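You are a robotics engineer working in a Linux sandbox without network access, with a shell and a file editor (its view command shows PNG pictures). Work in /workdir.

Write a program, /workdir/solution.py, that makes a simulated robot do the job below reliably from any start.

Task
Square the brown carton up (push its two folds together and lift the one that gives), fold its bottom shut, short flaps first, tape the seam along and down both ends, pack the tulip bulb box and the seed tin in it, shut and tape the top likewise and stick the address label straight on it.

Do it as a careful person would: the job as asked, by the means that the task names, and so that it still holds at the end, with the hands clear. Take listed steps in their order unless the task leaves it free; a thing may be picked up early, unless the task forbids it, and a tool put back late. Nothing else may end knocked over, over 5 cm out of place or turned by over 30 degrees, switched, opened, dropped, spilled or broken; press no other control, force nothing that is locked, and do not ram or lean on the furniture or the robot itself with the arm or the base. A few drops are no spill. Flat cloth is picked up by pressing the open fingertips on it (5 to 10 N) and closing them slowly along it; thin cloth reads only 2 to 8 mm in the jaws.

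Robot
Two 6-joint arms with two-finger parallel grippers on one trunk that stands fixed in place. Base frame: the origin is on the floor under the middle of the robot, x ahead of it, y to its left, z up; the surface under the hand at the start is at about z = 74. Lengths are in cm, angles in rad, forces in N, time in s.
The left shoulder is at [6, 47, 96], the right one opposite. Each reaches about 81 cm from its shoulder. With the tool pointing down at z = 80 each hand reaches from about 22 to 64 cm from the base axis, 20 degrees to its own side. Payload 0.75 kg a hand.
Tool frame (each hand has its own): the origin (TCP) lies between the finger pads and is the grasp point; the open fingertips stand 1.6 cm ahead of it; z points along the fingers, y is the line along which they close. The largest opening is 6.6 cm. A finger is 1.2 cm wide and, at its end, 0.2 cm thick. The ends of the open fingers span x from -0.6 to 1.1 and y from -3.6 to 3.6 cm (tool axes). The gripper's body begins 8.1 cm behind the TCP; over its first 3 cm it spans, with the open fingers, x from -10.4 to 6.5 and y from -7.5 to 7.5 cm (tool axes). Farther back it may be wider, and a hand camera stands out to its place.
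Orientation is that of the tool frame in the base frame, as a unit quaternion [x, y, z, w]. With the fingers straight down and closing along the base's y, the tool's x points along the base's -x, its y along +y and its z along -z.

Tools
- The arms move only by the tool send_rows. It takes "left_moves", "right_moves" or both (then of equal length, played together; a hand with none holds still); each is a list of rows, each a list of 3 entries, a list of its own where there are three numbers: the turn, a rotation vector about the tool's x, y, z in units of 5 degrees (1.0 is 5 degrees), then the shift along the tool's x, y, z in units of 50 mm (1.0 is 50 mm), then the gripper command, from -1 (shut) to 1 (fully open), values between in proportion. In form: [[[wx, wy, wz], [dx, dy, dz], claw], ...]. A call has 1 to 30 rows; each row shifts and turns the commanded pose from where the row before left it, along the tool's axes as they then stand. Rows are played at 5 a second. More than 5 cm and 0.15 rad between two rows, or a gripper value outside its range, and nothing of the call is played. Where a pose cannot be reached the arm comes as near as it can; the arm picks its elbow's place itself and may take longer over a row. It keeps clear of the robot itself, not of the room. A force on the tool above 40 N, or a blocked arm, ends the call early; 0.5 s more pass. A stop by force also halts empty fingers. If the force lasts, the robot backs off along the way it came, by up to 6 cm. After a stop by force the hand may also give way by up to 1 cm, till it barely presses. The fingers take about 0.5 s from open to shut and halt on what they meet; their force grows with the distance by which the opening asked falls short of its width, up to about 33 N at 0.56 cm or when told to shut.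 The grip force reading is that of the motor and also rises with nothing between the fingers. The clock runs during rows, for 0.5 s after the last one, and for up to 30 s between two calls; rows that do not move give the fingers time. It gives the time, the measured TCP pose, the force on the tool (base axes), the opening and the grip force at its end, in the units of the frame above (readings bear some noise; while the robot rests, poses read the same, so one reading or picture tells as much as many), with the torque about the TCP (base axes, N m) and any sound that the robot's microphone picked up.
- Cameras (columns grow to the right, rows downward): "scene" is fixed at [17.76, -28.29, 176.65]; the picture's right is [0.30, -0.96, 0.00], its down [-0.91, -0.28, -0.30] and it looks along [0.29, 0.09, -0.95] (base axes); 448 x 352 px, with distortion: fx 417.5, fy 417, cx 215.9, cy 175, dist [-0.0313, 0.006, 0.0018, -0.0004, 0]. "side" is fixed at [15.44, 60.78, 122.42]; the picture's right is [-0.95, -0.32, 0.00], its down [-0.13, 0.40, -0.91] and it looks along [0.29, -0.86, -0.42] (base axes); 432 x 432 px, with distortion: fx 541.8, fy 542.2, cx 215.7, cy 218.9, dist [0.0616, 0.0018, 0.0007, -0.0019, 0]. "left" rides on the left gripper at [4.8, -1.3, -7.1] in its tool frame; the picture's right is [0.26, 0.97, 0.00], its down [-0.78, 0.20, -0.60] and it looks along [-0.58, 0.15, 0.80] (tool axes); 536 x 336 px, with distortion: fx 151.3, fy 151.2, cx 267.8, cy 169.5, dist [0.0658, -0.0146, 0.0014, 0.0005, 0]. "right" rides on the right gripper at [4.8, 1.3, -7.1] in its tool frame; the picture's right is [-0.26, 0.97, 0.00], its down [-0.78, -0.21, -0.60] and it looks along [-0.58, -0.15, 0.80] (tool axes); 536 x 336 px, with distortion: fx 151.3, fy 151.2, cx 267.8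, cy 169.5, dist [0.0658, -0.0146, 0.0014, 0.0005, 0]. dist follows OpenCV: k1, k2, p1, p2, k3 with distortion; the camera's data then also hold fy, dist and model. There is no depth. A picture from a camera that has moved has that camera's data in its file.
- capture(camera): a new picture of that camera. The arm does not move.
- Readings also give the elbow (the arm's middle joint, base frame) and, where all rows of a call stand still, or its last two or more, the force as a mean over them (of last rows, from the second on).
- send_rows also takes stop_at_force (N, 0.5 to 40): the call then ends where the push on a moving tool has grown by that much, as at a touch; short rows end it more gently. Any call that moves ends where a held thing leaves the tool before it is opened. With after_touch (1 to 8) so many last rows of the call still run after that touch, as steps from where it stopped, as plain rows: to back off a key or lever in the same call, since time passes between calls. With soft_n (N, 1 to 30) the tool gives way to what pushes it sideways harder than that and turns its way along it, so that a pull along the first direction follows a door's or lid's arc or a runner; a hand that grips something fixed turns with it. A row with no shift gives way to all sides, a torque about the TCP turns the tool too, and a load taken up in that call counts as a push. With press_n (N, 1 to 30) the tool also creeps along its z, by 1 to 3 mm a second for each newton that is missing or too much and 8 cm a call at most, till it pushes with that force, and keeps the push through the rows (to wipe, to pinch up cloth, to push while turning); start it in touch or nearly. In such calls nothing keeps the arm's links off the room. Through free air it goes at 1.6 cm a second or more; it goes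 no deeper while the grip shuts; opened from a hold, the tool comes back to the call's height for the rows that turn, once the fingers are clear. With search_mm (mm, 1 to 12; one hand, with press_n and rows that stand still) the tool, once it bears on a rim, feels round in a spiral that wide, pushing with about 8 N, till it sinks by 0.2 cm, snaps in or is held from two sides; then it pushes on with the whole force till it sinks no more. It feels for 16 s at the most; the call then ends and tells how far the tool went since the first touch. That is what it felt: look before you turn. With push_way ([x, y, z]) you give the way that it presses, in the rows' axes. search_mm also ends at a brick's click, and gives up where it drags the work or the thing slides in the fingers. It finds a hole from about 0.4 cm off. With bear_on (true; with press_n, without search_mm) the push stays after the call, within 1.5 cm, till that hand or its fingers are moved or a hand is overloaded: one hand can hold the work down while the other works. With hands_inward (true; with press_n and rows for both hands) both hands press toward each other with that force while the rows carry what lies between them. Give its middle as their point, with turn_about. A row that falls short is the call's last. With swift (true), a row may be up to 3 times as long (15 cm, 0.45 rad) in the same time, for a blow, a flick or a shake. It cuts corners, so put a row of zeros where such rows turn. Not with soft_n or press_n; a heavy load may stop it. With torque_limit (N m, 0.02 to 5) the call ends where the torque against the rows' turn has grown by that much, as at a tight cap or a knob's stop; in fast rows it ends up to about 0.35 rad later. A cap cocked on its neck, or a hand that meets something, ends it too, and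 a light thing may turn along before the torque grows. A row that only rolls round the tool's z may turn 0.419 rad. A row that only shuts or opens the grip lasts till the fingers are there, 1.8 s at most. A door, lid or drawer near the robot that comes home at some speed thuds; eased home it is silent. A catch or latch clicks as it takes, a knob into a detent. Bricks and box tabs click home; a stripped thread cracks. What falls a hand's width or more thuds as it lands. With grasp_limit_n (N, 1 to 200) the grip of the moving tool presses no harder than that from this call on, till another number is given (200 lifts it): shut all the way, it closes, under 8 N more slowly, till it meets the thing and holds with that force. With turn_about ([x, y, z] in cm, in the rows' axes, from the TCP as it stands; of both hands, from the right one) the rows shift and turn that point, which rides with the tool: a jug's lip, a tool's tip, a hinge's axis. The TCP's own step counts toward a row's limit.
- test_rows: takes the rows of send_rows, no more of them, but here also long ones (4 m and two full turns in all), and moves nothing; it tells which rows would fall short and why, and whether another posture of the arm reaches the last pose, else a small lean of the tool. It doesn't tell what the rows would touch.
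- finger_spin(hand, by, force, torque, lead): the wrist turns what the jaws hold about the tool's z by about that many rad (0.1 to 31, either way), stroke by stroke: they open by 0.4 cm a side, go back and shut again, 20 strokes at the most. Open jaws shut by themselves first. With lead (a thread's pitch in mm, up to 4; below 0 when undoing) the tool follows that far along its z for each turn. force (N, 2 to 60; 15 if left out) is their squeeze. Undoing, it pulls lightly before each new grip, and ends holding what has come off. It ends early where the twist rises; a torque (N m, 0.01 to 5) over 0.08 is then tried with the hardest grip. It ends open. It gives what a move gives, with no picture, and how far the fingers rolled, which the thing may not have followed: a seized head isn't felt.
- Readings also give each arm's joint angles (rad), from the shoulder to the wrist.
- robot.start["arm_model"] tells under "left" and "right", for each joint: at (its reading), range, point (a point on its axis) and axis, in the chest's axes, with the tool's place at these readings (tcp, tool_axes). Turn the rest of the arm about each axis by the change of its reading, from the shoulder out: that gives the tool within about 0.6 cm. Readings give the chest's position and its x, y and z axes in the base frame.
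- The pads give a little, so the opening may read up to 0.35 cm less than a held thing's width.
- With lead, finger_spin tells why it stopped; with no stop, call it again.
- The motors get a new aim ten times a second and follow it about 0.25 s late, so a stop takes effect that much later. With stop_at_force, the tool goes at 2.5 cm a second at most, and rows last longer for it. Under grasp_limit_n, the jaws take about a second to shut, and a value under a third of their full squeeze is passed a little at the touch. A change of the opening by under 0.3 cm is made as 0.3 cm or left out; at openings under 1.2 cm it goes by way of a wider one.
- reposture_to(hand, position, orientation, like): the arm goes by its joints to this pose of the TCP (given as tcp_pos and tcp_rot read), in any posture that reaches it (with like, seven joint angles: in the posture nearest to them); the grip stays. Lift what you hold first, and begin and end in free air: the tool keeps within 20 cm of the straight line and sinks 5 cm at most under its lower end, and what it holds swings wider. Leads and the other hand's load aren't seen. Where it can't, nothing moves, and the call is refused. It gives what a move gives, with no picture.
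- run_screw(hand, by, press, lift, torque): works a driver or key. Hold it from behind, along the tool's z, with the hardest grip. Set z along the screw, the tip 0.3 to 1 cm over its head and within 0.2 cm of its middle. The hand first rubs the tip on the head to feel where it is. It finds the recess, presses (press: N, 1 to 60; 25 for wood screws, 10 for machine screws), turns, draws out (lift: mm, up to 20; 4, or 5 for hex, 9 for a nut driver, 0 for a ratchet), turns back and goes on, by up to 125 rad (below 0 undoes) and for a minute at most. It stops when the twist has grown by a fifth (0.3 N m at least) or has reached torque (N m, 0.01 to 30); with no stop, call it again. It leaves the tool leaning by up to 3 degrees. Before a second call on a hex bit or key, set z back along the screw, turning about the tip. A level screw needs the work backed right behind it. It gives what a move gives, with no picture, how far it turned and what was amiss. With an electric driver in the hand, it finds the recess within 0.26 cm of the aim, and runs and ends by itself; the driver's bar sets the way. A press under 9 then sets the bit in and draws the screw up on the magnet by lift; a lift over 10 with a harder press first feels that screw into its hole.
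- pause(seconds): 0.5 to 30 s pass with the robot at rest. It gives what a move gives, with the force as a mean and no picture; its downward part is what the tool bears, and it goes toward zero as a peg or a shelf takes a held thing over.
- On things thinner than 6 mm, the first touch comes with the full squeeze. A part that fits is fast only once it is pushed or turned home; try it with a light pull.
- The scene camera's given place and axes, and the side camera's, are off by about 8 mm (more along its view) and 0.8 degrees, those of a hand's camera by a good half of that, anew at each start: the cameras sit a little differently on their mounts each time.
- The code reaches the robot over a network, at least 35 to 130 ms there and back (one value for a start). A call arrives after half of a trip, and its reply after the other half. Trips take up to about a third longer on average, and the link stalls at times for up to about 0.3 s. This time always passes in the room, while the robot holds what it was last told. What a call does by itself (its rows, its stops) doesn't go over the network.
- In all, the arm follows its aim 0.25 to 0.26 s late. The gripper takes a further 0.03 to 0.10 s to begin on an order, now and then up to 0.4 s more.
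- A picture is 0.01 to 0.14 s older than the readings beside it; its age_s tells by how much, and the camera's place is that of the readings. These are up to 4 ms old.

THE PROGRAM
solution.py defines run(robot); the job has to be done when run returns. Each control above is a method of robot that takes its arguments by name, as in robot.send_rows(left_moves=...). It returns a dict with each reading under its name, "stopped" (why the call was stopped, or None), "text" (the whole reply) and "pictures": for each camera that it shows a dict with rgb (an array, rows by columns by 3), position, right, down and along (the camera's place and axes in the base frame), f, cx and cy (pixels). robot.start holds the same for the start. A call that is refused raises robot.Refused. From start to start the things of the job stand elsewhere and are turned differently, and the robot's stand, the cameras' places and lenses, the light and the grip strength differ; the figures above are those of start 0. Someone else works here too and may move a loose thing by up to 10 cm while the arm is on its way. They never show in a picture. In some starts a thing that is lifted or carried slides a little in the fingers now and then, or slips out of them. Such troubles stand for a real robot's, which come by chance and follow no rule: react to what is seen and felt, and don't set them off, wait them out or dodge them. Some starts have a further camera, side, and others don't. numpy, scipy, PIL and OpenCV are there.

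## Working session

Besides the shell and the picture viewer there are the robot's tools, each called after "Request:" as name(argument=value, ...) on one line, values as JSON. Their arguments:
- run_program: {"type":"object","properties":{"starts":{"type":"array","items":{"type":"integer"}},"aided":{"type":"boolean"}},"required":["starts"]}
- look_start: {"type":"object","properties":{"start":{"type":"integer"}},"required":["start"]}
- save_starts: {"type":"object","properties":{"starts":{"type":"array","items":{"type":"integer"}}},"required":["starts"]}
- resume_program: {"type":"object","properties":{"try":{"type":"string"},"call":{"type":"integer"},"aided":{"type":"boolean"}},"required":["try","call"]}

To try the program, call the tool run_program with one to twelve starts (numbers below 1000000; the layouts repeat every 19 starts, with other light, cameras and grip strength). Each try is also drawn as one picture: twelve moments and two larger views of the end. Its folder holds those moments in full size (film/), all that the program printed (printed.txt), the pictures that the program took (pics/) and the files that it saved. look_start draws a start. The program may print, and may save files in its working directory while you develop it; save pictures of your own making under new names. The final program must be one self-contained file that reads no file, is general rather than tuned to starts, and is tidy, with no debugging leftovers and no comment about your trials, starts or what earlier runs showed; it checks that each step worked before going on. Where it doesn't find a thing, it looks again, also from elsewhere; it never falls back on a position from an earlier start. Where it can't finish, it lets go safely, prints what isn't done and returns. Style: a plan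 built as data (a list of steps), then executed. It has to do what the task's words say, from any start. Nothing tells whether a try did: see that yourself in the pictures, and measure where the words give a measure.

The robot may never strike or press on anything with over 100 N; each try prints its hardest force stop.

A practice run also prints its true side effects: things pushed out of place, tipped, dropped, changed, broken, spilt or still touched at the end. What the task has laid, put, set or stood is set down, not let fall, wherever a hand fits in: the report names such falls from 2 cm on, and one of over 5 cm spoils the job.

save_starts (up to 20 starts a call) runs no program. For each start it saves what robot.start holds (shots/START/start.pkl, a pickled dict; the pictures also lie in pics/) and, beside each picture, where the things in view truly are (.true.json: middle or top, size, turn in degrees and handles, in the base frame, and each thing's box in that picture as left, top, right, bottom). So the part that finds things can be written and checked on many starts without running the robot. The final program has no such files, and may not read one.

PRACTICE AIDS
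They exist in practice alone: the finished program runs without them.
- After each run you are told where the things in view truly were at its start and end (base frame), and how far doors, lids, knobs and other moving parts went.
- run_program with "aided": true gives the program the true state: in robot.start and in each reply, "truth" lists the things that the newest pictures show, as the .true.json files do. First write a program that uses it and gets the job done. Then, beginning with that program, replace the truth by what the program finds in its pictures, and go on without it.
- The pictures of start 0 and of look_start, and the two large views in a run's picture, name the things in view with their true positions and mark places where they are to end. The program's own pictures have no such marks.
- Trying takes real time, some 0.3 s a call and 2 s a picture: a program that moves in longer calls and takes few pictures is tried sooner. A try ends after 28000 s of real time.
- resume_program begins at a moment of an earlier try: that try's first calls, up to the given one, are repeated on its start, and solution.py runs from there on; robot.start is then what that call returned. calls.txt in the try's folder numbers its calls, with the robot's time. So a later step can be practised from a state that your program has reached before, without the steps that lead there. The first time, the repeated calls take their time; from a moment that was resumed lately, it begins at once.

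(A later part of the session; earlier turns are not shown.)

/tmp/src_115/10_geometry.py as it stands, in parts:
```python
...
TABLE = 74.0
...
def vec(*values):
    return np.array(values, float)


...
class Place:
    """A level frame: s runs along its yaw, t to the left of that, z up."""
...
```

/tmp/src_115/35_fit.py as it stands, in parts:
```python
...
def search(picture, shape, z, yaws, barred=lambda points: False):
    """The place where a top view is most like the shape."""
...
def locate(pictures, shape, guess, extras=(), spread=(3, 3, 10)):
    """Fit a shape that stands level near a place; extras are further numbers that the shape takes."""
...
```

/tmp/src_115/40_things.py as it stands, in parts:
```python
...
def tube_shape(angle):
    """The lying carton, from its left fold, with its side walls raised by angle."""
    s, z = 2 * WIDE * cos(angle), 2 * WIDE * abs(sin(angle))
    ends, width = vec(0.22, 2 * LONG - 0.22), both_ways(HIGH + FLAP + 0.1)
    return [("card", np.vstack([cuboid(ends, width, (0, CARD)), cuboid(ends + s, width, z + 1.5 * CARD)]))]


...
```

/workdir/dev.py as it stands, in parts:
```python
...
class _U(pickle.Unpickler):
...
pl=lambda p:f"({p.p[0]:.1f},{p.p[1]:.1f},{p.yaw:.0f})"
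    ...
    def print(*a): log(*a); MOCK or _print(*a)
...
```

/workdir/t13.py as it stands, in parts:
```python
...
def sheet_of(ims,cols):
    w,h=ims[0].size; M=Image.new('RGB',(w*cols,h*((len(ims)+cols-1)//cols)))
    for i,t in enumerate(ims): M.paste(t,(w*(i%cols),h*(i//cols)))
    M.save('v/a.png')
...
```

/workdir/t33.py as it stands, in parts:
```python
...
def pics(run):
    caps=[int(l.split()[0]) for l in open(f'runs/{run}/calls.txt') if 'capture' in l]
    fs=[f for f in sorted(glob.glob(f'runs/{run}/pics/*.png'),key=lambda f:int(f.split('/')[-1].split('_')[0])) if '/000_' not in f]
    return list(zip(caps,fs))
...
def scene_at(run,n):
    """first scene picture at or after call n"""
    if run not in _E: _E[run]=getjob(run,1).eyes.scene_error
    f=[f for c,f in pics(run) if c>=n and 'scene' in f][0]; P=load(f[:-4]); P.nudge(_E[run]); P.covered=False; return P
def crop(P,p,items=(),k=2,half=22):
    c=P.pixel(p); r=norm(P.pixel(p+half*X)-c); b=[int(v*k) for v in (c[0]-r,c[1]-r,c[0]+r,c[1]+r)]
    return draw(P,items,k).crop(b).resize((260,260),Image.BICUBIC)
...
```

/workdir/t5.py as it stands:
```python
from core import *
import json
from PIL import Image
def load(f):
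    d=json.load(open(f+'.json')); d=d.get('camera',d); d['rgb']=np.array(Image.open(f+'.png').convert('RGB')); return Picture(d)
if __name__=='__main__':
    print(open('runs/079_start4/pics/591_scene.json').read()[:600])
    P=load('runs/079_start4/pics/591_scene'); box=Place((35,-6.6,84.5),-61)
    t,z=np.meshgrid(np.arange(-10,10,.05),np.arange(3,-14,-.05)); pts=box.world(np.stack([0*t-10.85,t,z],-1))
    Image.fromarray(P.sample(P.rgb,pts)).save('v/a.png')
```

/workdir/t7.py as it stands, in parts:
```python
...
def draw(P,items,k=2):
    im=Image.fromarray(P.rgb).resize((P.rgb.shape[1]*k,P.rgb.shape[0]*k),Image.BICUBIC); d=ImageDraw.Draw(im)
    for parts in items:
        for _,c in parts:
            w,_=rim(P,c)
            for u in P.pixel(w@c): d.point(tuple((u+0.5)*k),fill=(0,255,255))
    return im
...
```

```bash
cd /workdir; W=210 ./lg.sh 116_start59 4 6 | head -60; cat src/55_square.py
```

```text
## 4 slide the flat carton to where there is room
 see lying carton (37.0,-9.6,-80) [0.9] m=0.96 #80 | front err [0.4 0.1] -0.8
 see lying carton (33.8,-7.9,-97) [0.9] m=0.97 #95 | c=[ 31.1 -26. 74.6] yaw=-97 ez=0.00 a=[ 0.99 -0.12 0. ] front err [0.4 0.2] -0.1
Trouble with 'slide the flat carton to where there is room': the flat carton did not come along
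## 4 slide the flat carton to where there is room
 see lying carton (33.8,-7.9,-97) [0.9] m=0.97 #100 | c=[ 31.1 -26. 74.6] yaw=-97 ez=0.00 a=[ 0.99 -0.12 0. ] front err [0.4 0.2] -0.1
 see lying carton (31.1,-7.8,-90) [1.] m=0.93 #115 | c=[ 30.7 -26.1 74.6] yaw=-90 ez=0.00 a=[1. 0. 0.] front err [0.4 0.2] -0.2
== 5 call 115 t 187
## 5 push the folds together and lift one
 see lying carton (31.1,-7.8,-90) [1.] m=0.93 #115 | c=[ 30.7 -26.1 74.6] yaw=-90 ez=0.00 a=[1. 0. 0.] front err [0.4 0.2] -0.2
 [ 124 ["stopped in row 8 (left hand): the force on the tool changed by as much as was asked
 [ 127 ["stopped in row 7 (right hand): the force on the tool changed by as much as was asked
 l tip [31.1 -6.8 73.8] err [-0.54 -0.24 0.09] [ 0.1 -0.1 -0.7] F [-2. 10. 1.] w 0.0
 r tip [ 31. -43.6 74.2] err [0.62 0.51 0.46] [-0. -1.4 0.6] F [ 3. -8. -4.] w 0.0
 l tip [31.1 -6.8 73.8] err [-0.45 -0.32 0.35] [-0. -0. -0.5] F [-3. 11. 1.] w 0.0
 r tip [ 31. -41.2 82.2] err [0.27 0.67 0.55] [ 0.7 -1.4 0.8] F [-0. -5. -2.] w 0.0
 l tip [31.1 -6.8 73.8] err [-0.44 -0.5 0.48] [-0.3 -0.2 -0.9] F [-2. 6. 0.] w 0.0
 r tip [ 31.1 -33.9 87.8] err [0.07 0.56 0.8 ] [ 1.2 -1.6 0.9] F [-2. -4. -1.] w 0.0
 see lying carton (30.0,-7.0,-90) [36.5] m=0.93 #144 | c=[ 30.3 -24.8 77.2] yaw=-89 ez=0.00 a=[1. 0.01 0. ] front err [-0.3 0.2] -0.4
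== 6 call 144 t 234
## 6 square the carton up
 see lying carton (30.0,-7.0,-90) [36.5] m=0.93 #144 | c=[ 30.3 -24.8 77.2] yaw=-89 ez=0.00 a=[1. 0.01 0. ] front err [-0.3 0.2] -0.4
 [ 151 ["stopped in row 8 (left hand): the force on the tool changed by as much as was asked
 l tip [30. -6.4 74.5] err [ 0.02 0.01 -0.02] [ 0.4 -0. -0.1] F [0. 4. 1.] w 6.57
 r tip [ 29.8 -37.4 82.6] err [-0.05 -0.11 0.03] [-0. 0.4 -0.3] F [ 2. -0. -2.] w 4.86
 leftW=23 c=[ 30.4 -24.8 77.2] yaw=-89 ez=0.00 a=[1. 0.01 0. ]
 l tip [30. -6.4 74.5] err [-0.25 -0.24 0.02] [ 0.2 -0.3 -0.5] F [ 1. -2. -2.] w 6.61
 r tip [ 29.9 -34.4 85.4] err [0.36 0.38 0.74] [ 0.8 -1.5 0.3] F [ 0. 0. -3.] w 4.86
 leftW=23 c=[ 30.4 -24.8 77.2] yaw=-89 ez=0.00 a=[1. 0.01 0. ]
 l tip [30. -6.1 75.7] err [-0.34 -0.51 0.26] [-0.3 -0.5 -0.5] F [ 2. -4. -4.] w 6.61
 r tip [ 29.9 -23.1 88.1] err [0.15 0.35 0.39] [ 0.3 -0.6 -0. ] F [-2. -3. -1.] w 6.04
 leftW=23 c=[ 30.4 -24.8 77.2] yaw=-89 ez=0.00 a=[1. 0.01 0. ]
 l tip [30.1 1. 94.7] err [-0.26 -0.11 0.76] [-0.8 -0.7 -0.6] F [ 2. -4. -2.] w 6.61
 r tip [ 30. -19.8 83.7] err [-0.02 0.33 0.12] [0. 0. 0.1] F [-3. -4. 0.] w 6.35
 leftW=23 c=[ 30.4 -24.8 77.2] yaw=-89 ez=0.00 a=[1. 0.01 0. ]
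 see lying carton (30.0,-7.0,-90) [36.6] m=0.94 #173 | c=[ 30.3 -24.8 77.2] yaw=-89 ez=0.00 a=[1. 0.01 0. ] front err [-0.3 0.2] -0.4
Trouble with 'square the carton up': the carton is not square
## 6 square the carton up
 see lying carton (30.0,-7.0,-90) [36.6] m=0.93 #177 | c=[ 30.3 -24.8 77.2] yaw=-89 ez=0.00 a=[1. 0.01 0. ] front err [-0.3 0.2] -0.4
 [ 187 ["stopped in row 8 (left hand): the force on the tool changed by as much as was asked
 l tip [30. -6.4 74.4] err [ 0.06 -0.07 0.01] [-0. -0.3 -0.4] F [ 2. -1. -0.] w 6.61
 r tip [ 29.8 -37.4 82.6] err [ 0.11 -0.12 0.04] [-0. 0. -0.6] F [ 3. 0. -2.] w 4.86
 leftW=23 c=[ 30.4 -24.8 77.2] yaw=-89 ez=0.00 a=[1. 0.01 0. ]
 l tip [30. -6.4 74.4] err [-0.12 -0.2 -0.03] [ 0.2 0.1 -0.5] F [ 1. -1. -2.] w 6.57
 r tip [ 29.9 -34.4 85.4] err [0.42 0.43 0.76] [ 0.6 -1.6 0.3] F [-0. -0. -4.] w 4.86
 leftW=23 c=[ 30.4 -24.8 77.2] yaw=-89 ez=0.00 a=[1. 0.01 0. ]
 l tip [30. -6.1 75.7] err [-0.34 -0.54 0.42] [-0.4 -0.2 -0.7] F [ 2. -4. -4.] w 6.61
 r tip [ 29.9 -23.1 88.1] err [0.27 0.36 0.44] [ 0.7 -0.7 0.3] F [-3. -2. 1.] w 6.04
 leftW=23 c=[ 30.4 -24.8 77.2] yaw=-89 ez=0.00 a=[1. 0.01 0. ]
 l tip [30.1 1. 94.7] err [ 0.06 -0.25 1.05] [-1.1 -0.6 -0.6] F [ 4. -4. -1.] w 6.61
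 r tip [ 29.9 -19.8 83.7] err [0.03 0.35 0.12] [-0.3 -0.3 0.1] F [-2. -3. 1.] w 6.35
 leftW=23 c=[ 30.4 -24.8 77.2] yaw=-89 ez=0.00 a=[1. 0.01 0. ]
 see lying carton (30.0,-7.0,-90) [36.4] m=0.93 #209 | c=[ 30.3 -24.8 77.2] yaw=-89 ez=0.00 a=[1. 0.01 0. ] front err [-0.3 0.2] -0.4
Trouble with 'square the carton up': the carton is not square
## 6 square the carton up
 see lying carton (30.0,-7.0,-90) [36.6] m=0.93 #213 | c=[ 30.3 -24.8 77.2] yaw=-89 ez=0.00 a=[1. 0.01 0. ] front err [-0.3 0.2] -0.4
 [ 222 ["stopped in row 8 (left hand): the force on the tool changed by as much as was asked
 l tip [30. -6.4 74.4] err [ 0.02 -0.05 0.06] [-0.2 0. 0.1] F [-1. 2. 2.] w 6.61
 r tip [ 29.8 -37.4 82.6] err [ 0.32 -0.17 0.2 ] [-0.2 -0.6 -0.4] F [ 4. -0. -2.] w 4.86
 leftW=23 c=[ 30.4 -24.8 77.2] yaw=-89 ez=0.00 a=[1. 0.01 0. ]


# ---------------------------------------------------------------- squaring the carton and standing it up
# The lying carton's frame has its origin on the table at the left fold, and s toward the right fold.

def on_flat(flat, z):
    return flat.tool(FLAT / 2, 0, z, 180, 90, 90)


def at_left_fold(flat, s, z, pitch=55):
    return flat.tool(s, 0, z, 0, pitch, -90)


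def at_right_fold(flat, s, z):
    return flat.tool(FLAT + s + 0.1, 0, z, 180, 74, 90)


def behind_left_fold(flat, s, z=0, angle=0):
    """The open left hand as a stop: on the table while the wall is a wedge, flatter once the wall is steep."""
    steep = np.interp(angle, (55, 85), (0, 1))
    return flat.tool(s, 0, z + 0.6 + 1.1 * steep, 0, 38 - 7 * steep)


def span_at(angle):
    """The right jaws open along with the fold, or it wedges between the fingertips."""
    return np.interp(angle, (55, 100, 125), (4.9, 6.2, 6.6))


def astride_fold(flat, angle, sink=0.6):
    """The open right hand, with one finger on the top wall and the other outside the raised right fold."""
    depth = np.interp(angle, (40, 65), (2.2, 1.5))
    pitch = deg(np.arccos(depth / span_at(angle)))
    back = span_at(angle) / 2 * sin(pitch) + depth / np.tan(rad(max(angle, pitch)))
    s, z = 2 * (LONG + WIDE * cos(angle)) + 0.15, CARD + 2 * WIDE * sin(angle)
    return flat.tool(s - back, 0, z - sink - depth / 2, 180, pitch, 90)


def slide_carton(job, goal):
    """Press on the flat carton and take it along, circling a little where it has to turn much."""
    rig, start = job.rig, job.flat
    ends = [place.moved(FLAT / 2) for place in (start, goal)]
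    laps = int(max(0, abs(wrap(goal.yaw - start.yaw)) / 2 - norm(ends[1].p - ends[0].p)) / 7 + 0.8)
    path = []
    for share in np.linspace(0, 1, 8 * laps + 2):
        middle, round_about = ends[0].toward(ends[1], share), 1.2 * (heading(360 * laps * share) - X)
        twist = 0.6 * wrap(middle.yaw - start.yaw)  # the fingertips slip round by some of their turn
        path.append(on_flat(Place(middle.p + round_about, middle.yaw + twist).moved(-FLAT / 2), 0.7))
    rig.right.grip = 1
    rig.fly(right=[on_flat(start, 12), *path])
    rig.move(right=on_flat(start, 2.5))
    rig.settle("right")
    rig.move(right=path[0], step=0.6)
    rig.press(right=np.clip(rig.right.force[2] - 26, -9, 0) * Z)
    rig.move(right=path, step=0.7, swing=0.04, hold=2)
    for _ in range(2):
        lag = (path[-1].p - rig.right.pose.p) * (1, 1, 0)
        rig.move(right=shifted(rig.right.target, lag), step=0.7, hold=1)
    rig.move(right=path[-1])
    rig.press(right=0 * Z)
    rig.move(right=shifted(path[-1], 11 * Z))
    rig.park()
    job.flat = goal


def crack_carton(job, force, height):
    """Push the two folds together, the right fingertip at the height of its crease, and lift that fold as it gives."""
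    rig, flat = job.rig, job.flat

    def rising(angle, off=0):
        return flat.tool(2 * (LONG + WIDE * cos(angle)) + 0.2 + off, 0, 2 * WIDE * sin(angle) - 0.6,
                         180, np.interp(angle, (15, 50), (74, 87)), 90)

    def squeeze(push):
        push = norm(rig.right.capped(flat.way(-push)))
        return {"left": rig.left.capped(flat.way(0.8 * push, 0, -5 - 0.22 * push)), "right": flat.way(-push)}

    def span():
        return norm(tip_of(rig.right.pose) - tip_of(rig.left.pose))

    def rise(angles, push):
        rig.move(left=[at_left_fold(flat, -0.3, left_z, np.interp(a, (15, 35), (55, 58))) for a in angles],
                 right=[rising(a) for a in angles], step=1, push=squeeze(push))
        job.trace("hands")

    job.angle = 22
    rig.left.grip = rig.right.grip = -1
    rig.fly(left=[at_left_fold(flat, *stage) for stage in ((-2, 10, 60), (-1, 0), (-1, 0, 58))],
            right=[at_right_fold(flat, 1, 12), at_right_fold(flat, 1, 0), rising(70)])
    rig.move(left=at_left_fold(flat, -1, 3), right=at_right_fold(flat, 1, 3))
    rig.settle(*HANDS)
    rig.move(left=at_left_fold(flat, -1, 1.2), right=at_right_fold(flat, 1, 1.2), step=0.4)
    rig.touch("left", at_left_fold(flat, -1, -1.5), 7)
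    rig.press(left=-11 * Z)
    rig.touch("right", at_right_fold(flat, 1, -1.5), 7)
    (s, _, left_z), (_, _, right_z) = flat.local(tip_of(rig.left.target)), flat.local(tip_of(rig.right.pose))
    flat = flat.moved(s + 0.3)
    rig.move(right=at_right_fold(flat, -0.3, right_z + height), step=0.3)
    rig.press(rows=4, **squeeze(16))
    job.trace("hands")
    opened = span() - 0.9
    rig.move(right=at_right_fold(flat, -0.6, 2.1), step=0.4)
    back = [at_right_fold(flat, -0.6, 3), at_right_fold(flat, 2, 3)]
    if span() > opened:  # else a fingertip has slid off its fold
        rig.press(rows=4, **squeeze(force))
        rig.stay("right", rows=2)
        rise(range(15, 36, 5), 12)
        back = [rising(20), rising(8), rising(8, 3)]
        if span() < opened:
            rise(range(40, 71, 5), 6)
            back = [rising(55), rising(40), rising(35, 3)]
    rig.move(right=[*back, shifted(back[-1], 8 * Z)], step=1.5, push={"right": 0 * Z})
    rig.press(left=0 * Z)
    rig.move(left=[at_left_fold(flat, -1.8, 1, 58), at_left_fold(flat, -2.5, 10, 60)], step=1.5)
    rig.park()


def overbend_carton(job, shift):
    """Raise the walls, take the carton right by shift, and lean it well past square, so that it springs back to square."""
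    rig, flat, first = job.rig, job.flat, min(job.angle, 95)
    along, moved = flat.way(1), flat.moved(shift)
    near = shifted(astride_fold(flat, first, 0), 2.2 * along)
    outward = azimuth(flat.p - SHOULDER["left"])
    facing = outward + np.copysign(max(abs(flat.yaw - outward), 8), flat.yaw - outward)  # keeps the left wrist bent

    def stop(*stage, by=0):
        return behind_left_fold(Place(flat.at(by), facing), *stage)

    rig.left.grip, rig.right.grip = 1, grip_for(span_at(first))
    rig.fly(left=[stop(-3, 7, 90), stop(-2, 0, first), stop(0, 0, 100, by=shift)],
            right=[shifted(near, 8 * Z), near, astride_fold(flat, 100), astride_fold(moved, 135)])
    rig.move(left=stop(-1.8, 1.5, first), right=shifted(near, 1.5 * Z))
    rig.move(left=stop(-0.9, 1, first), right=near, step=0.5)
    rig.settle(*HANDS, within=0.2)
    if first < 55:
        rig.touch("left", stop(-0.9, -0.8, first), 7)
    low = np.clip(rig.left.target.p[2] - stop(0, 0, first).p[2], -0.4, 0.5)
    rig.move(left=stop(-0.6, low, first), right=astride_fold(flat, first + 1, 0), step=0.5,
             push={"left": -6 * (first < 55) * Z})
    job.trace("tube")
    for last, push, down in ((55, 4, 6), (100, 3, 0)):
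        angles = np.arange(last, first, -5)[::-1]
        if len(angles):
            rig.move(left=[stop(-0.4 - 0.005 * a, low * (a < 85), a) for a in angles],
                     right=[astride_fold(flat, a) for a in angles], step=1, grip={"right": grip_for(span_at(last))},
                     push={"left": 0.6 * push * along - down * Z, "right": -push * along})
            first = last
            job.trace("tube")
    if shift:
        rig.move(left=stop(-0.9, 0.3, 100, by=shift), right=astride_fold(moved, 100), step=1, push={"left": 2.5 * along})
    rig.move(right=astride_fold(moved, 100, 1), hold=1, push={"right": -4 * along - 7 * Z})
    rig.move(left=[stop(s, z, 100, by=shift) for s, z in ((-5, 2.5), (-8, 10), (-12, 19))], step=2, push={"left": 0 * Z})
    rig.move(right=[astride_fold(moved, a, 0.7) for a in (105, 110, 115, 120, 125)], step=1, grip={"right": 1})
    rig.touch("right", astride_fold(moved, 136), 9)
    rig.stay("right", rows=12)
    job.trace("tube")
    rig.move(right=[astride_fold(moved, a, 0.5) for a in range(125, 99, -5)], step=1, push={"right": 0 * Z})
    rig.move(right=shifted(rig.right.target, -8 * rig.right.target.R[:, 2]))
    rig.park()
    job.flat, job.angle = moved, 85


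def pinch_offset(swivel):
    """How far from the crease the fingertips stay, so that the swivelled hand's body keeps off the flap's edge."""
    return np.interp(abs(swivel), (12, 30), (1.3, 3.7))


def to_near_flap(top, pitch, swivel):
    """The way of the right hand onto the near flap of the lying carton's top wall."""
    def hand(depth, extra):
        R = aim(top.yaw + 90, pitch + extra, -90) @ turn(Y, swivel)
        return tip(top.at(0, -HIGH - pinch_offset(swivel)) - depth * R[:, 2], R)

    clear = 10 - 1.15 * pinch_offset(swivel)
    return [shifted(hand(clear + 0.5, 10), 7 * Z), shifted(hand(clear, 5), -0.15 * clear * Z),
            shifted(hand(clear / 2, 2), -0.06 * clear * Z), hand(0, 0)]


def top_wall(flat, angle):
    return flat.moved(LONG + 2 * WIDE * cos(angle), 0, CARD / 2 + 2 * WIDE * sin(angle))


def standing_up(top, goal, pitch, swivel):
    """The way of the pinched flap from the lying carton to the one that stands on its top flaps."""
    def hand(place, z, pitch):
        return tip(place.at(z=z), aim(place.yaw + 90, pitch, -90) @ turn(Y, swivel))

    start, end = top.moved(t=-HIGH - pinch_offset(swivel)), goal.moved(t=WIDE, z=pinch_offset(swivel))
    return [hand(start, 11, pitch), hand(start.toward(end, 0.4), 15, 42), hand(end.moved(t=-3), 10, 72),
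            hand(end, 3.5, 87), hand(end, -0.3, 87), hand(end, 8, 80)]


def stand_carton(job, goal, pitch, swivel):
    """Pinch a bottom flap, let the carton hang from it, and set it down on its top flaps."""
    rig, top = job.rig, top_wall(job.flat, job.angle)
    approach, way = to_near_flap(top, pitch, swivel), standing_up(top, goal, pitch, swivel)
    rig.right.grip = 1
    rig.fly(right=approach + way)
    rig.move(right=approach[1])
    rig.settle("right")
    rig.move(right=approach[2:], step=1.5)
    for limit in (15, 200):
        if rig.right.width > 0.8:
            rig.jaws(rows=6, limit=limit, right=-1)
    job.trace("hands")
    rig.move(right=way[:4], push={"right": 0.9 * Z})
    rig.settle("right")
    rig.move(right=way[4], step=0.7, hold=1, push={"right": 0 * Z})
    job.trace("hands")
    rig.jaws(right=0)
    rig.move(right=way[5])
    rig.park()
    job.box = goal
```

```bash
cd /workdir && cat t13.py t33.py; grep -h "see lying" runs/11[2-6]_*/log.txt | awk '{print $5}' | tr -d '[]' | awk '$1>8{printf "%d ",$1}' | fold -w 200
```

```text
from t7 import *
from t5 import load
import glob,sys
def getjob(run,ck):
    import io,zlib,pickle
    class U(pickle.Unpickler):
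        def persistent_load(s,n): return globals()[n]
    return U(io.BytesIO(zlib.decompress(open(f'runs/{run}/ck_{ck}.bin','rb').read()))).load()
def scenes(run):
    j=getjob(run,1); out=[]
    for f in sorted(glob.glob(f'runs/{run}/pics/*scene.png')):
        P=load(f[:-4]); P.nudge(j.eyes.scene_error); P.name=f.split('/')[-1]; out.append(P)
    return out
def sheet_of(ims,cols):
    w,h=ims[0].size; M=Image.new('RGB',(w*cols,h*((len(ims)+cols-1)//cols)))
    for i,t in enumerate(ims): M.paste(t,(w*(i%cols),h*(i//cols)))
    M.save('v/a.png')
if __name__=='__main__':
    ims=[]
    for run in ('081_start4','081_start0'):
        P=scenes(run)[3]; print(P.name)
        for a,sp in ((2,1),(28,12)):
            g=search(P,tube_shape(a),TABLE,range(-135,-39,5)); p,x,m=locate([P],tube_shape,g,[a],(3,3,10,sp)); print(pl(g),pl(p),x,m); ims.append(draw(P,[put(p,tube_shape(*x))],2).crop((200,150,800,650)))
    sheet_of(ims,2)
from t13 import *
import re
def pics(run):
    caps=[int(l.split()[0]) for l in open(f'runs/{run}/calls.txt') if 'capture' in l]
    fs=[f for f in sorted(glob.glob(f'runs/{run}/pics/*.png'),key=lambda f:int(f.split('/')[-1].split('_')[0])) if '/000_' not in f]
    return list(zip(caps,fs))
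def call_of(run,step): return int(re.search(rf'== {step} call (\d+)',open(f'runs/{run}/log.txt').read()).group(1))
_E={}
def scene_at(run,n):
    """first scene picture at or after call n"""
    if run not in _E: _E[run]=getjob(run,1).eyes.scene_error
    f=[f for c,f in pics(run) if c>=n and 'scene' in f][0]; P=load(f[:-4]); P.nudge(_E[run]); P.covered=False; return P
def crop(P,p,items=(),k=2,half=22):
    c=P.pixel(p); r=norm(P.pixel(p+half*X)-c); b=[int(v*k) for v in (c[0]-r,c[1]-r,c[0]+r,c[1]+r)]
    return draw(P,items,k).crop(b).resize((260,260),Image.BICUBIC)
if __name__=='__main__':
  ims=[]
  for st in (15,16,17):
    for run in ('105_start41','105_start44','105_start46','105_start20'):
        j=getjob(run,st); P=scene_at(run,call_of(run,st))
        ims.append(crop(P,j.box.p,half=17))
        g=j.box.world(cuboid(np.arange(-LONG,LONG,0.5),np.arange(-WIDE,WIDE,0.5),-3))[None]
        print(run,st,[(s,float((P.sample(P.shades[s],g)>0).sum()/4)) for s in ('metal','pale')])
  sheet_of(ims,4)
20 20 89 89 24 24 88 88 21 21 88 88 17 17 88 88 22 22 102 102 18 18 87 87 21 21 88 88 24 24 83 83 21 21 88 88 22 22 88 88 19 19 90 90 22 22 87 87 22 22 88 88 23 23 88 88 36 36 36 36 36 36 36 21 21 88 
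88 19 19 90 90 22 22 95 95 22 22 87 87 22 22 88 88 25 25 87 87 22 22 87 87 21 21 88 88 26 26 87 87 
```

```bash
cd /workdir && cat src/35_fit.py; sed -n '1,95p' src/30_camera.py
```

```text
# ---------------------------------------------------------------- fitting shapes to pictures
# A shape is a list of convex parts, each given by the shade that it shows and by its corners.

def cuboid(s, t, z):
    return vec(*product(*map(np.atleast_1d, (s, t, z))))


def drum(s, t, z, radius):
    return np.vstack([cuboid(s + radius * cos(angle), t + radius * sin(angle), z) for angle in range(0, 360, 15)])


def search(picture, shape, z, yaws, barred=lambda points: False):
    """The place where a top view is most like the shape."""
    cell = 0.5
    half = int(max(norm(corners[:, :2], axis=1).max() for _, corners in shape) / cell) + 5
    views = [picture.sample(picture.shades[shade], floor_grid(z + corners[:, 2].max(), cell)) for shade, corners in shape]
    grid, found = floor_grid(z, cell), []
    penalty = 9.0 * barred(grid)
    for yaw in yaws:
        likeness = -penalty
        for (_, corners), view in zip(shape, views):
            inside = np.zeros((2 * half + 1,) * 2, np.uint8)
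            outline = half - (corners @ turn(Z, yaw).T)[:, 1::-1] / cell
            cv2.fillConvexPoly(inside, cv2.convexHull(outline.round().astype(np.int32)), 1)
            ring = morph(inside, cv2.MORPH_DILATE, 4) & (inside == 0)
            likeness = likeness + cv2.filter2D(view, -1, inside / inside.sum() - ring / ring.sum())
        found.append((likeness.max(), Place(grid.reshape(-1, 3)[likeness.argmax()], yaw)))
    return max(found, key=lambda f: f[0])[1]


def rim(picture, corners):
    """Weights of the corners that give points round a part's silhouette, and the outward way at each."""
    local = (corners - picture.p) @ picture.R
    hull = cv2.convexHull((local[:, :2] / np.maximum(local[:, 2:], 0.1)).astype(np.float32), returnPoints=False)[:, 0]
    weights, sides, pick = [], [], np.eye(len(corners))
    for a, b in zip(hull, np.roll(hull, -1)):
        across = np.cross(corners[b] - corners[a], unit(corners[a] - picture.p))
        count = int(norm(across) / 0.7 + 0.6)
        weights += [pick[a] + (i + 0.5) / count * (pick[b] - pick[a]) for i in range(count)]
        sides += [corners[b] - corners[a]] * count
    points = np.reshape(weights, (-1, len(corners))) @ corners
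    along = picture.pixel(points + 0.01 * np.reshape(sides, (-1, 3))) - picture.pixel(points)
    return np.reshape(weights, (-1, len(corners))), along[:, ::-1] * (1, -1) / norm(along, axis=1, keepdims=True).clip(1e-9)


def edges(picture, model, x, steps, reach):
    """How far (cm) the pictured edges lie outside the model's, where they show, and how that changes with x."""
    parts, variants = model(x), [model(x + step) for step in np.diag(steps)]
    hulls = [cv2.convexHull(picture.pixel(corners).astype(np.float32)) for _, corners in parts]
    found = []
    for i, (shade, corners) in enumerate(parts):
        weights, outward = rim(picture, corners)
        pixels = picture.pixel(weights @ corners)
        scale = norm(picture.pixel(weights @ corners + 0.1 * picture.R[:, 0]) - pixels, axis=1).clip(1e-3) / 0.1
        line = pixels[:, None] + np.linspace(-reach, reach, 15)[:, None] * (outward * scale[:, None])[:, None]
        profile, grey = (cv2.remap(picture.shades[kind], *np.moveaxis(line.clip(-9, 2000).astype(np.float32), -1, 0),
                                   cv2.INTER_LINEAR, borderValue=np.nan) for kind in (shade, "grey"))
        inner, outer = np.nan_to_num(profile[:, :2].mean(1)), np.nan_to_num(profile[:, -2:].mean(1))
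        screened = picture.covered | (picture.ground(pixels, STAND_TOP)[:, 0] < STAND_FRONT + reach + 0.5)
        hidden = np.isnan(profile).any(1) | (grey[:, -2:].mean(1) > 0) & screened & (shade != "paper")
        offsets = reach * (2 * np.nan_to_num(profile.mean(1)) - inner - outer) / np.maximum(inner - outer, 0.1)
        slopes = np.column_stack([((picture.pixel(weights @ variant[i][1]) - pixels) * outward).sum(1) / scale
                                  for variant in variants])
        alike = [hull for j, hull in enumerate(hulls) if j != i and parts[j][0] == shade]
        free = [all(cv2.pointPolygonTest(hull, beyond, False) < 0 for hull in alike)
                for beyond in (pixels + 0.6 * outward * scale[:, None]).tolist()]
        found.append([values[free] for values in (offsets, slopes, (inner - outer > 0.9) & ~hidden, hidden)])
    return [np.concatenate(part) for part in zip(*found)]


def fit(pictures, model, start, spread, reaches=(2.4, 2.4, 1.5, 1.5, 0.9, 0.9, 0.7)):
    """The numbers x that make model(x) match the pictures, and the share of its open edges that then do."""
    spread, change = vec(*spread), np.zeros(len(start))
    for reach in reaches:
        found = [edges(picture, model, start + change * spread, 0.02 * spread, reach) for picture in pictures]
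        offset, slope, shown, hidden = map(np.concatenate, zip(*found))
        slope, step = slope / 0.02, 0 * change
        for _ in range(3):
            weight = shown / ((0.25 * reach) ** 2 + (offset - slope @ step) ** 2) / 3
            step = np.linalg.solve((slope.T * weight) @ slope + np.eye(len(step)), (slope.T * weight) @ offset - change)
        change = change + step
    matched = shown & (np.abs(offset - slope @ step) < 0.3)
    return start + change * spread, matched.sum() / max((~hidden).sum(), 0.5 * len(hidden))


def locate(pictures, shape, guess, extras=(), spread=(3, 3, 10)):
    """Fit a shape that stands level near a place; extras are further numbers that the shape takes."""
    def model(x):
        place = Place((*x[:2], guess.p[2]), x[2])
        return [(shade, place.world(corners)) for shade, corners in shape(*x[3:])]

    x, match = fit(pictures, model, vec(*guess.p[:2], guess.yaw, *extras), spread)
    return Place((*x[:2], guess.p[2]), x[2]), x[3:], match


# ---------------------------------------------------------------- pictures and calibration

CELL = 0.25  # cell size of top views
SURVEY = {  # joint angles that show each hand camera the table in many ways
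    "left": [(-1.0, 0.35, 1.6, 0.6, 0.7, -1.85), (-0.78, 0.35, 1.4, -0.1, 1.2, -0.85),
             (-1.0, 0.7, 1.05, -0.8, 0.6, -0.7), (-0.9, 0.25, 1.6, -0.05, 1.0, 0.2),
             (-0.45, 0.05, 1.95, -0.85, 1.05, 0.9), (-1.1, 0.45, 1.25, 0.05, 1.3, 1.4),
             (-0.76, 0.3, 1.5, -0.1, 1.15, 2.1), (-0.8, 0.4, 1.35, -0.75, 0.7, 2.6)],
    "right": [(0.15, -0.24, 2.17, 0.0, 1.17, -1.9), (0.8, -0.05, 1.95, -0.1, 1.05, -1.2),
              (0.5, 0.05, 2.05, 0.85, 0.9, -0.1), (0.65, -0.05, 2.1, -0.45, 0.9, 0.5),
              (-0.05, -0.2, 2.3, 1.25, 1.4, 0.85), (-0.3, -0.2, 2.25, 1.05, 1.0, 1.4),
              (0.9, 0.5, 1.1, -0.2, 1.4, 1.65), (0.7, 0.1, 1.6, 0.0, 1.35, 2.3)]}


class Picture:
    """A picture with its camera's place."""

    covered = True  # whether the grey arms may hide something in it

    def __init__(self, data):
        self.rgb = np.asarray(data["rgb"])
        self.log = np.log(self.rgb.astype(np.float32) + 12)
        self.p = vec(*data["position"])
        self.R = frame(vec(*data["along"]), vec(*data["right"]))
        self.K = np.array([[data["f"], 0, data["cx"]], [0, data.get("fy", data["f"]), data["cy"]], [0, 0, 1]])
        self.dist = vec(*data.get("dist", [0] * 5))

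    @cached_property
    def tints(self):
        """Red over green, green over blue and brightness, with the table as the measure of the light."""
        green = is_green(self.log)
        log = self.log - (np.median(self.log[green], 0) if green.mean() > 0.01 else vec(4.55, 4.82, 4.57))
        return log[..., 0] - log[..., 1] - 0.27, log[..., 1] - log[..., 2] + 0.25, log.mean(-1)

    @cached_property
    def shades(self):
        """For each kind of surface, how much each pixel looks like it, from -1 to 1."""
        warm, yellow, light = self.tints

        def shade(*terms):
            return np.clip(np.min(terms, 0), -1, 1).astype(np.float32)

        colourless = shade((warm + 0.13) / 0.1, (0.16 - warm) / 0.08, (0.21 - yellow) / 0.1)
        return {"card": shade((warm + 0.02) / 0.15, (yellow - 0.18) / 0.12),
                "lit card": shade((warm + 0.02) / 0.15, (light - 0.05) / 0.3),
                "red": shade((warm - 0.35) / 0.2, (0.36 - yellow) / 0.2),
                "grey": shade((warm + 0.16) / 0.06, (0.12 - warm) / 0.06, (0.13 - yellow) / 0.06, (0.05 - light) / 0.15),
                "metal": shade(colourless, (light + 0.12) / 0.2),
                "pale": shade(colourless, (light - 0.05) / 0.25),
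                "paper": shade(colourless, (light - 0.3) / 0.3)}

    def nudge(self, by):
        self.p, self.R = self.p + by[:3], rot(by[3:]) @ self.R

    def pixel(self, points):
        local = (np.asarray(points) - self.p) @ self.R
        x, y = np.moveaxis(local[..., :2] / np.maximum(local[..., 2:], 1e-3), -1, 0)
        k1, k2, p1, p2, k3 = self.dist
        r = np.minimum(x * x + y * y, 4.5)
        gain = 1 + r * (k1 + r * (k2 + r * k3))
        bent = [x * gain + 2 * p1 * x * y + p2 * (r + 2 * x * x), y * gain + p1 * (r + 2 * y * y) + 2 * p2 * x * y]
        return np.stack(bent, -1) * np.diag(self.K)[:2] + self.K[:2, 2]

    def ray(self, pixels):
        pixels = np.asarray(pixels, float)
        flat = cv2.undistortPoints(pixels.reshape(-1, 1, 2), self.K, self.dist).reshape(pixels.shape)
        return np.concatenate([flat, np.ones_like(flat[..., :1])], -1) @ self.R.T

    def ground(self, pixels, z):
        """Where the rays through these pixels meet height z."""
        ray = self.ray(pixels)
        return self.p + ray * (z - self.p[2]) / ray[..., 2:]

    def sample(self, image, points):
        """The image's values at a two-dimensional array of points."""
        where = np.clip(self.pixel(points), -9, 2000).astype(np.float32)
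        return cv2.remap(image, where[..., 0], where[..., 1], cv2.INTER_LINEAR)


def floor_grid(z=TABLE, cell=CELL):
    x, y = np.meshgrid(np.arange(85, 10, -cell), np.arange(50, -85, -cell), indexing="ij")
    return np.stack([x, y, np.full_like(x, z)], -1)


def morph(mask, operation, radius):
    size = 2 * int(radius) + 1
    disk = cv2.getStructuringElement(cv2.MORPH_ELLIPSE, (size, size))
    return cv2.morphologyEx(mask.astype(np.uint8), operation, disk) > 0


def largest(mask):
    labels, count = ndimage.label(mask)
    return labels == 1 + np.argmax(np.bincount(labels.ravel())[1:]) if count else mask
```

```bash
cd /workdir && cat > t54.py <<'E'
from t33 import *
run='116_start59'; P=scene_at(run,144); P.covered=True; ims=[]
for a in (15,23,33,48):
    g=search(P,tube_shape(a),TABLE,range(-135,-39,5)); p,x,m=locate([P],tube_shape,g,[a],(3,3,10,6)); print(a,pl(g),pl(p),x,m)
    if a in (23,): ims.append(draw(P,[put(p,tube_shape(*x))],2).crop((200,250,700,704)))
ims.append(draw(P,[put(Place((30.4,-7.1,74),-89.5),tube_shape(23))],2).crop((200,250,700,704)))
sheet_of(ims,2)
E
python3 t54.py
```

```text
15 (31.0,-7.0,-90) (30.6,-7.0,-89) [17.41] 0.8617886178861789
23 (30.5,-6.5,-90) (30.5,-7.0,-89) [18.67] 0.8373983739837398
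33 (30.5,-6.5,-90) (30.0,-7.0,-90) [36.5] 0.9322033898305084
48 (30.5,-7.0,-90) (29.9,-7.1,-90) [39.61] 0.9145299145299145
```

View /workdir/v/a.png

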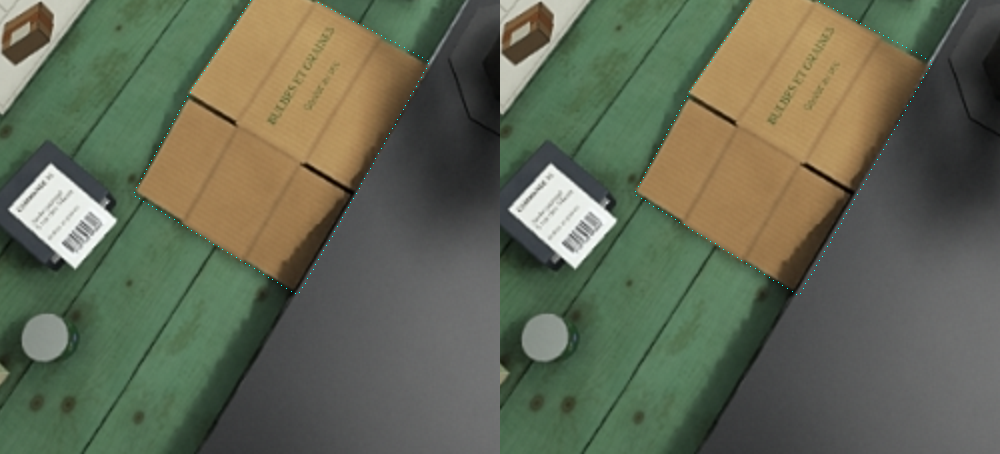

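```bash
cd /workdir && W=230 ./lg.sh 116_start78 21 23 | tail -32; cat src/65_tape.py
```

```text
## 21 take the tape gun again
 see standing carton (32.9,-12.2,-73) [-0.8 90. 90. 90. 90. 0. 0. ] m=0.87 #641 | backB=90 backT=90 frontB=90 frontT=90 leftB=90 leftT=90 leftW=89 rightB=90 rightT=90 c=[ 32.5 -12.3 79.2] yaw=-72 ez=0.00 a=[0. 0. 1.] wall [-0.2 7.
 see tape gun (30.5,-53.9,-1) [0] m=0.69 #641
 [ 648 ['stopped in row 11 (right hand): the held thing left the tool
Trouble with 'take the tape gun again': stopped in row 11 (right hand): the held thing left the tool
## 21 take the tape gun again
 see standing carton (32.9,-12.2,-73) [-0.8 90. 90. 90. 90. 0. 0. ] m=0.86 #654 | backB=90 backT=90 frontB=90 frontT=90 leftB=90 leftT=90 leftW=89 rightB=90 rightT=90 c=[ 32.5 -12.3 79.2] yaw=-72 ez=0.00 a=[0. 0. 1.] wall [-0.2 7.
 see tape gun (23.4,-54.6,-1) [0] m=0.42 #654
 see tape gun (25.4,-54.2,178) [180] m=0.26 #658
Trouble with 'take the tape gun again': the tape gun is not to be seen
## 21 take the tape gun again
 see standing carton (32.9,-12.2,-73) [-0.8 90. 90. 90. 90. 0. 0. ] m=0.85 #661 | backB=90 backT=90 frontB=90 frontT=90 leftB=90 leftT=90 leftW=89 rightB=90 rightT=90 c=[ 32.5 -12.2 79.2] yaw=-72 ez=0.00 a=[0. 0. 1.] wall [-0.2 7.
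 see tape gun (23.4,-54.6,-1) [0] m=0.45 #661
 see tape gun (25.4,-54.3,179) [180] m=0.26 #665
Trouble with 'take the tape gun again': the tape gun is not to be seen
## 21 take the tape gun again
 see standing carton (32.9,-12.2,-73) [-0.8 90. 90. 90. 90. 0. 0. ] m=0.84 #668 | backB=90 backT=90 frontB=90 frontT=90 leftB=90 leftT=90 leftW=89 rightB=90 rightT=90 c=[ 32.5 -12.2 79.2] yaw=-72 ez=0.00 a=[0. 0. 1.] wall [-0.2 7.
 see tape gun (23.4,-54.6,-1) [0] m=0.42 #668
 see tape gun (25.3,-54.3,179) [180] m=0.26 #672
Trouble with 'take the tape gun again': the tape gun is not to be seen
GAVE UP at 21


# ---------------------------------------------------------------- taping

def lifting_way(job, dip):
    """The way onto the gun's handle, up, round to where the gun points outward, and to the carton's right end."""
    gun, home, hanging = job.gun, job.places["gun"], held_pose(*HELD)
    facing, outward = gun.yaw + job.gun_roll, azimuth(home.p - SHOULDER["right"])

    def way(lean, up, off, long_way):
        by = wrap(outward + off - facing)
        by -= long_way * np.copysign(360, by)
        lifting = [Pose(gun.at(1 + s, 0, 1 + z), aim(facing, pitch)) for s, z, pitch in ((0, 20, 90 - lean), (0, 0, 90 - lean), (2, 14, 85 - lean))]
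        turning = [Pose(gun.moved(6).toward(home.moved(7), share).at(z=up), aim(facing + share * by, 70 - abs(lean) / 2))
                   for share in np.linspace(0, 1, 7)]
        return [*lifting, *turning, Pose(home.at(10, 0, 33), aim(outward + off, 15)),
                *[with_gun(hanging, job.box, *stage) for stage in ((22, 4, -15, -6), (18, 3, -10, -6))]]

    def clear(way):
        noses = [pose.p + far * (cos(job.gun_roll) * cos(dip) * np.cross(pose.R[:, 1], Z) - sin(dip) * Z)
                 for pose, far in product(way[4:-3], (14, NOSE))]
        return min(job.clearance(hand_points(way[:3]), gun) + 1, job.clearance(vec(*noses), gun) - 3)

    return best_way(job.rig.right, (way(*how) for how in product((0, 25, -25), (31, 26), (45, 60, 30), (0, 1))), clear=clear)


def topple_gun(job):
    """Ease a gun that stands on edge over, to the side with more room."""
    def room(side):
        points = gun.world(sheet((-5, NOSE), (3 * side, 14 * side), 0))
        return min(job.clearance(points, gun), job.inland(points).min() + 3)

    rig, gun = job.rig, job.gun
    side = max((1, -1), key=room)
    path = best_way(rig.right, ([gun.tool(12.4, side * t, z, az, pitch) for t, z in ((-6, 16), (-6, 6), (5, 6), (5, 16))]
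                                for az, pitch in product((0, 180), (90, 70))))
    rig.right.grip = -1
    rig.fly(right=path)
    rig.move(right=path[1:], step=1.2)
    rig.park("right")


def take_gun(job):
    """Pinch the handle from above, lift it so that the gun swings down in the pinch, and show it to the cameras."""
    if job.gun_roll == 90:
        topple_gun(job)
        job.find_gun()
        expect(job.gun_roll != 90, "the tape gun stands on edge")
    rig, path = job.rig, lifting_way(job, 52)
    rig.right.grip = 1
    rig.fly(right=path)
    rig.move(right=shifted(path[1], 3 * Z))
    rig.settle("right")
    rig.move(right=path[1], step=1)
    rig.jaws(rows=5, limit=200, right=-1)
    expect(1.8 < rig.right.width < 2.8, "the fingers missed the tape gun's handle")
    rig.move(right=path[2:-3], step=2.5, push={"right": GUN_WEIGHT * Z})
    rig.right.push = 0 * Z
    job.hold_gun(held_pose(*HELD))
    dip = deg(np.arccos(min(PAD_GRIP * rig.right.squeeze / (GUN_WEIGHT * GUN_CENTRE[0]), 0.75)))
    pitch = dip - HELD[0]
    for _ in range(3):
        rig.move(right=[Pose(path[-3].p, aim(azimuth(path[-3].R[:, 2]), pitch)), *path[-2:]], step=2.5, hold=2)
        job.find_gun_in_hand()
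        pitch -= 0.5 * (HELD[0] - job.slant)
        if job.slant > HELD[0] - 3:
            break
        rig.move(right=path[-2], step=2.5)


def gun_over(box, s, z, lean, t=0):
    """The gun's pose with the roller's middle at a point over the seam; it leans back by lean."""
    R = box.R @ turn(Y, -lean) @ np.column_stack([-Z, -X, Y])
    return Pose(box.at(s, t, z) - R @ ROLLER, R)


def with_gun(held, box, *stage):
    gun = gun_over(box, *stage)
    R = gun.R @ held.R.T
    return Pose(gun.p - R @ held.p, R)


class Strip:
    """Lays one strip: up the left end, along the seam, down the right end. Each 2 cm that stick are heard to rip."""

    WALL, TOP = LONG + CARD / 2 + ROLLER_RADIUS, CARD / 2 + ROLLER_RADIUS
    APPROACH = (20, 6, -20, -6), (8, 6, -15, -8), (-12, 5, -8, -8), (-15.5, 3, -5, -6)
    ASIDE = -1.4, 1.4, -3, 3

    def __init__(self, job):
        self.job, self.rig, self.box = job, job.rig, job.box
        self.stage, self.width = (-15, -5, 0), job.rig.right.width
        self.line = self.side = 0.0  # where the seam has been felt to be, and how far the arm has to aim off it

    def hand(self, *stage):
        return with_gun(self.job.held, self.box, *stage)

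    @property
    def roller(self):
        pose = self.rig.right.pose
        return self.box.local(pose.p + pose.R @ self.rig.right.lever)

    @property
    def lag(self):
        """How far the roller has given way, told by how far the handle has forced the jaws apart."""
        return np.interp(self.rig.right.width - self.width, (0.01, 0.04, 0.8), (0.6, 1.7, 7.5))

    def roll(self, s, z, lean, along=0, down=0, step=0.7, **options):
        """Move the roller, keeping it over the seam and pushing with these forces; give the number of rips."""
        stages = np.linspace(self.stage, (s, z, lean), int(abs(lean - self.stage[2]) / 6) + 2)[1:]
        self.stage, self.rig.heard = stages[-1], ""
        self.rig.move(right=[self.hand(*stage, self.line + self.side) for stage in stages], step=step,
                      push={"right": self.box.way(along, 0, -down)}, **options)
        self.side = np.clip(self.side + 0.5 * (self.line - self.roller[1]), -1.2, 1.2)
        self.job.trace("roller")
        return self.rig.heard.count("rip")

    def stick(self, stage, onward, off, along=0, down=0):
        """Roll on to a stage; where nothing rips, roll a little onward, then lift off and feel for the seam to either side."""
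        if self.roll(*stage, along, down):
            return
        stage, middle = vec(*stage) + (*onward, 0), self.line
        for by in (*self.ASIDE, None):
            if self.roll(*stage, 1.3 * along, 1.3 * down, hold=1):
                return
            expect(by and "snap" not in self.rig.heard, "the tape does not stick")
            if self.roll(*stage + (*off, 0)):
                self.roll(*stage, along, down)
                return
            self.line = middle + by
            self.roll(*stage + (*off, 0))

    def start(self):
        arm = self.rig.right
        self.rig.move(step=2.5, right=[self.hand(*stage) for stage in (*self.APPROACH, (-15.5, -2, 0, -2), self.stage)])
        for self.line in (0, *self.ASIDE):
            self.roll(-14, -5, -2, step=1.5)
            self.rig.settle("right", within=0.2)
            self.roll(-self.WALL - 0.5, -5, -2)
            bite, rips, free = 2.2, 0, arm.moment  # the gun gives way in the pinch
            for z in (-5, -4.5, -3.9):
                rips += self.roll(bite - self.WALL, z, 1, 5, hold=int(not rips))
                force = abs((arm.moment - free) @ arm.pose.R[:, 2]) / arm.lever[0]
                bite += np.clip(0.5 * (5 - force), 0, 0.8) * (not rips)
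            rips = rips or self.roll(-self.WALL - 1, -3.9, -2)
            if rips:
                break
        expect(rips, "the tape did not stick to the left end")
        if rips < 2:
            self.stick((bite - self.WALL, -3, 1), (0, 0.5), (-3.2, 0), 5)
        self.roll(bite - self.WALL, -1.2, 1, 5)
        self.roll(0.8 - self.WALL, -0.3, -2, 2)
        for s in (0.6 - self.WALL, -9):
            self.roll(s, self.TOP + 0.6, -4)

    def run_along(self):
        """The left hand makes way only once the tape has taken on both flaps."""
        force = 9
        self.roll(-9.4, self.TOP - 0.2, -4, 0, force, hold=1)
        expect(self.roller[2] > self.TOP - 1.2, "the roller is not on the carton")
        for s in np.linspace(-7.1, 6.7, 6):
            self.stick((s, self.TOP - 0.2, -6), (0.6, 0), (0, 1.2), 1, force)
            expect(self.lag < 3, "the roller has stuck")
            force = np.clip(force + 0.5 * (6 - self.rig.right.force[2]), 5, 16)
            if self.job.holding == across_seam:
                self.job.holding = beside_seam
                shift_hold(self.rig, "left", [round_gun(self.box), beside_seam(self.box)], 20, grip=-1)
        self.roll(9.4, self.TOP - 0.2, -6, 1, force)
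        self.roll(10, self.TOP + 0.3, -8)
        self.roll(self.WALL + 1.5, self.TOP + 1, -70, step=2.5)

    def finish(self):
        z = self.lag - 1.3
        self.roll(self.WALL + 1.7, z, -90, step=2)
        self.stick((self.WALL, z, -90), (-0.4, -0.5), (1.8, 0), -6)
        for z in np.arange(self.stage[1] - 0.6, -6, -0.6):
            ripped = self.roll(self.stage[0], z, -90, -7)
            if self.roller[2] - self.lag < (-3.1 if ripped else -5):
                break
        for lean in (-50, -40, -32, -24, -16):
            self.roll(self.WALL, -4.3, lean, -4, step=2)
            if "snap" in self.rig.heard:
                break
        self.rig.move(right=self.hand(self.WALL + 6, -3, lean), step=1.5, push={"right": 0 * Z})
        expect("snap" in self.rig.heard, "the blade did not cut the tape")

    def withdraw(self):
        """Take the gun off the carton from wherever it is."""
        stages = [stage for stage in self.APPROACH[::-1] if stage[0] > min(self.roller[0], 20) - 7]
        self.rig.move(right=[self.hand(*stage) for stage in stages], step=2, push={"right": 0 * Z})


def return_gun(job):
    """Stand the gun on its nose and lower the handle till it lies as it lay."""
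    rig, gun = job.rig, job.places["gun"]
    reach = (NOSE - job.held.R[:, 0] @ (PINCH * Z - job.held.p)) * X

    def hand(dip, pitch, az, up=0):
        pinch = gun.at(NOSE) + (up + 0.8 * sin(dip)) * Z - aim(gun.yaw + az, dip - 90) @ reach
        R = aim(gun.yaw + az, pitch)
        return Pose(pinch - PINCH * R[:, 2], R)

    def way(pitch, az):
        return [*[hand(66, 66 - job.slant, az, up) for up in (8, 2)],
                *[hand(dip, np.interp(dip, (0, 66), (pitch, 66 - job.slant)), np.interp(dip, (0, 30), (0.3 * az, az)))
                  for dip in range(66, -1, -11)]]

    Strip(job).withdraw()
    path = best_way(rig.right, (way(pitch, az) for az in (0, 15, 30) for pitch in (70, 52, 90)), onward=True)
    rig.move(right=path[:2], step=2.5)
    rig.settle("right", within=0.3)
    job.trace("gun")
    rig.right.bear()
    rig.move(right=path[2:], step=1.5)
    job.trace("gun")
    rig.jaws(rows=4, right=0.6)
    job.held = None
    rig.move(right=shifted(rig.right.target, 14 * Z))
    rig.park("right")
```

```bash
cd /workdir && cat > t54.py <<'E'
from t33 import *
run='116_start78'; ims=[crop(scene_at(run,n),vec(38,-53,77),half=26) for n in (641,654)]
f=[f for c,f in pics(run) if c>=655 and 'right' in f][0]
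a=Image.open(f); M=Image.new('RGB',(520+536,336)); M.paste(ims[0],(0,0)); M.paste(ims[1],(260,0)); M.paste(a,(520,0)); M.save('v/a.png')
E
python3 t54.py; ls runs/116_start78 runs/116_start78/film
```

```text
runs/116_start78:
calls.txt
ck_1.bin
ck_10.bin
ck_11.bin
ck_12.bin
ck_13.bin
ck_14.bin
ck_15.bin
ck_16.bin
ck_17.bin
ck_18.bin
ck_19.bin
ck_2.bin
ck_20.bin
ck_21.bin
ck_3.bin
ck_4.bin
ck_5.bin
ck_6.bin
ck_7.bin
ck_8.bin
ck_9.bin
data.npy
film
film.png
log.txt
pics
printed.txt
solution.py

runs/116_start78/film:
00_0s.png
01_75s.png
02_186s.png
03_283s.png
04_437s.png
05_546s.png
06_684s.png
07_790s.png
08_871s.png
09_922s.png
10_996s.png
11_1031s.png
```

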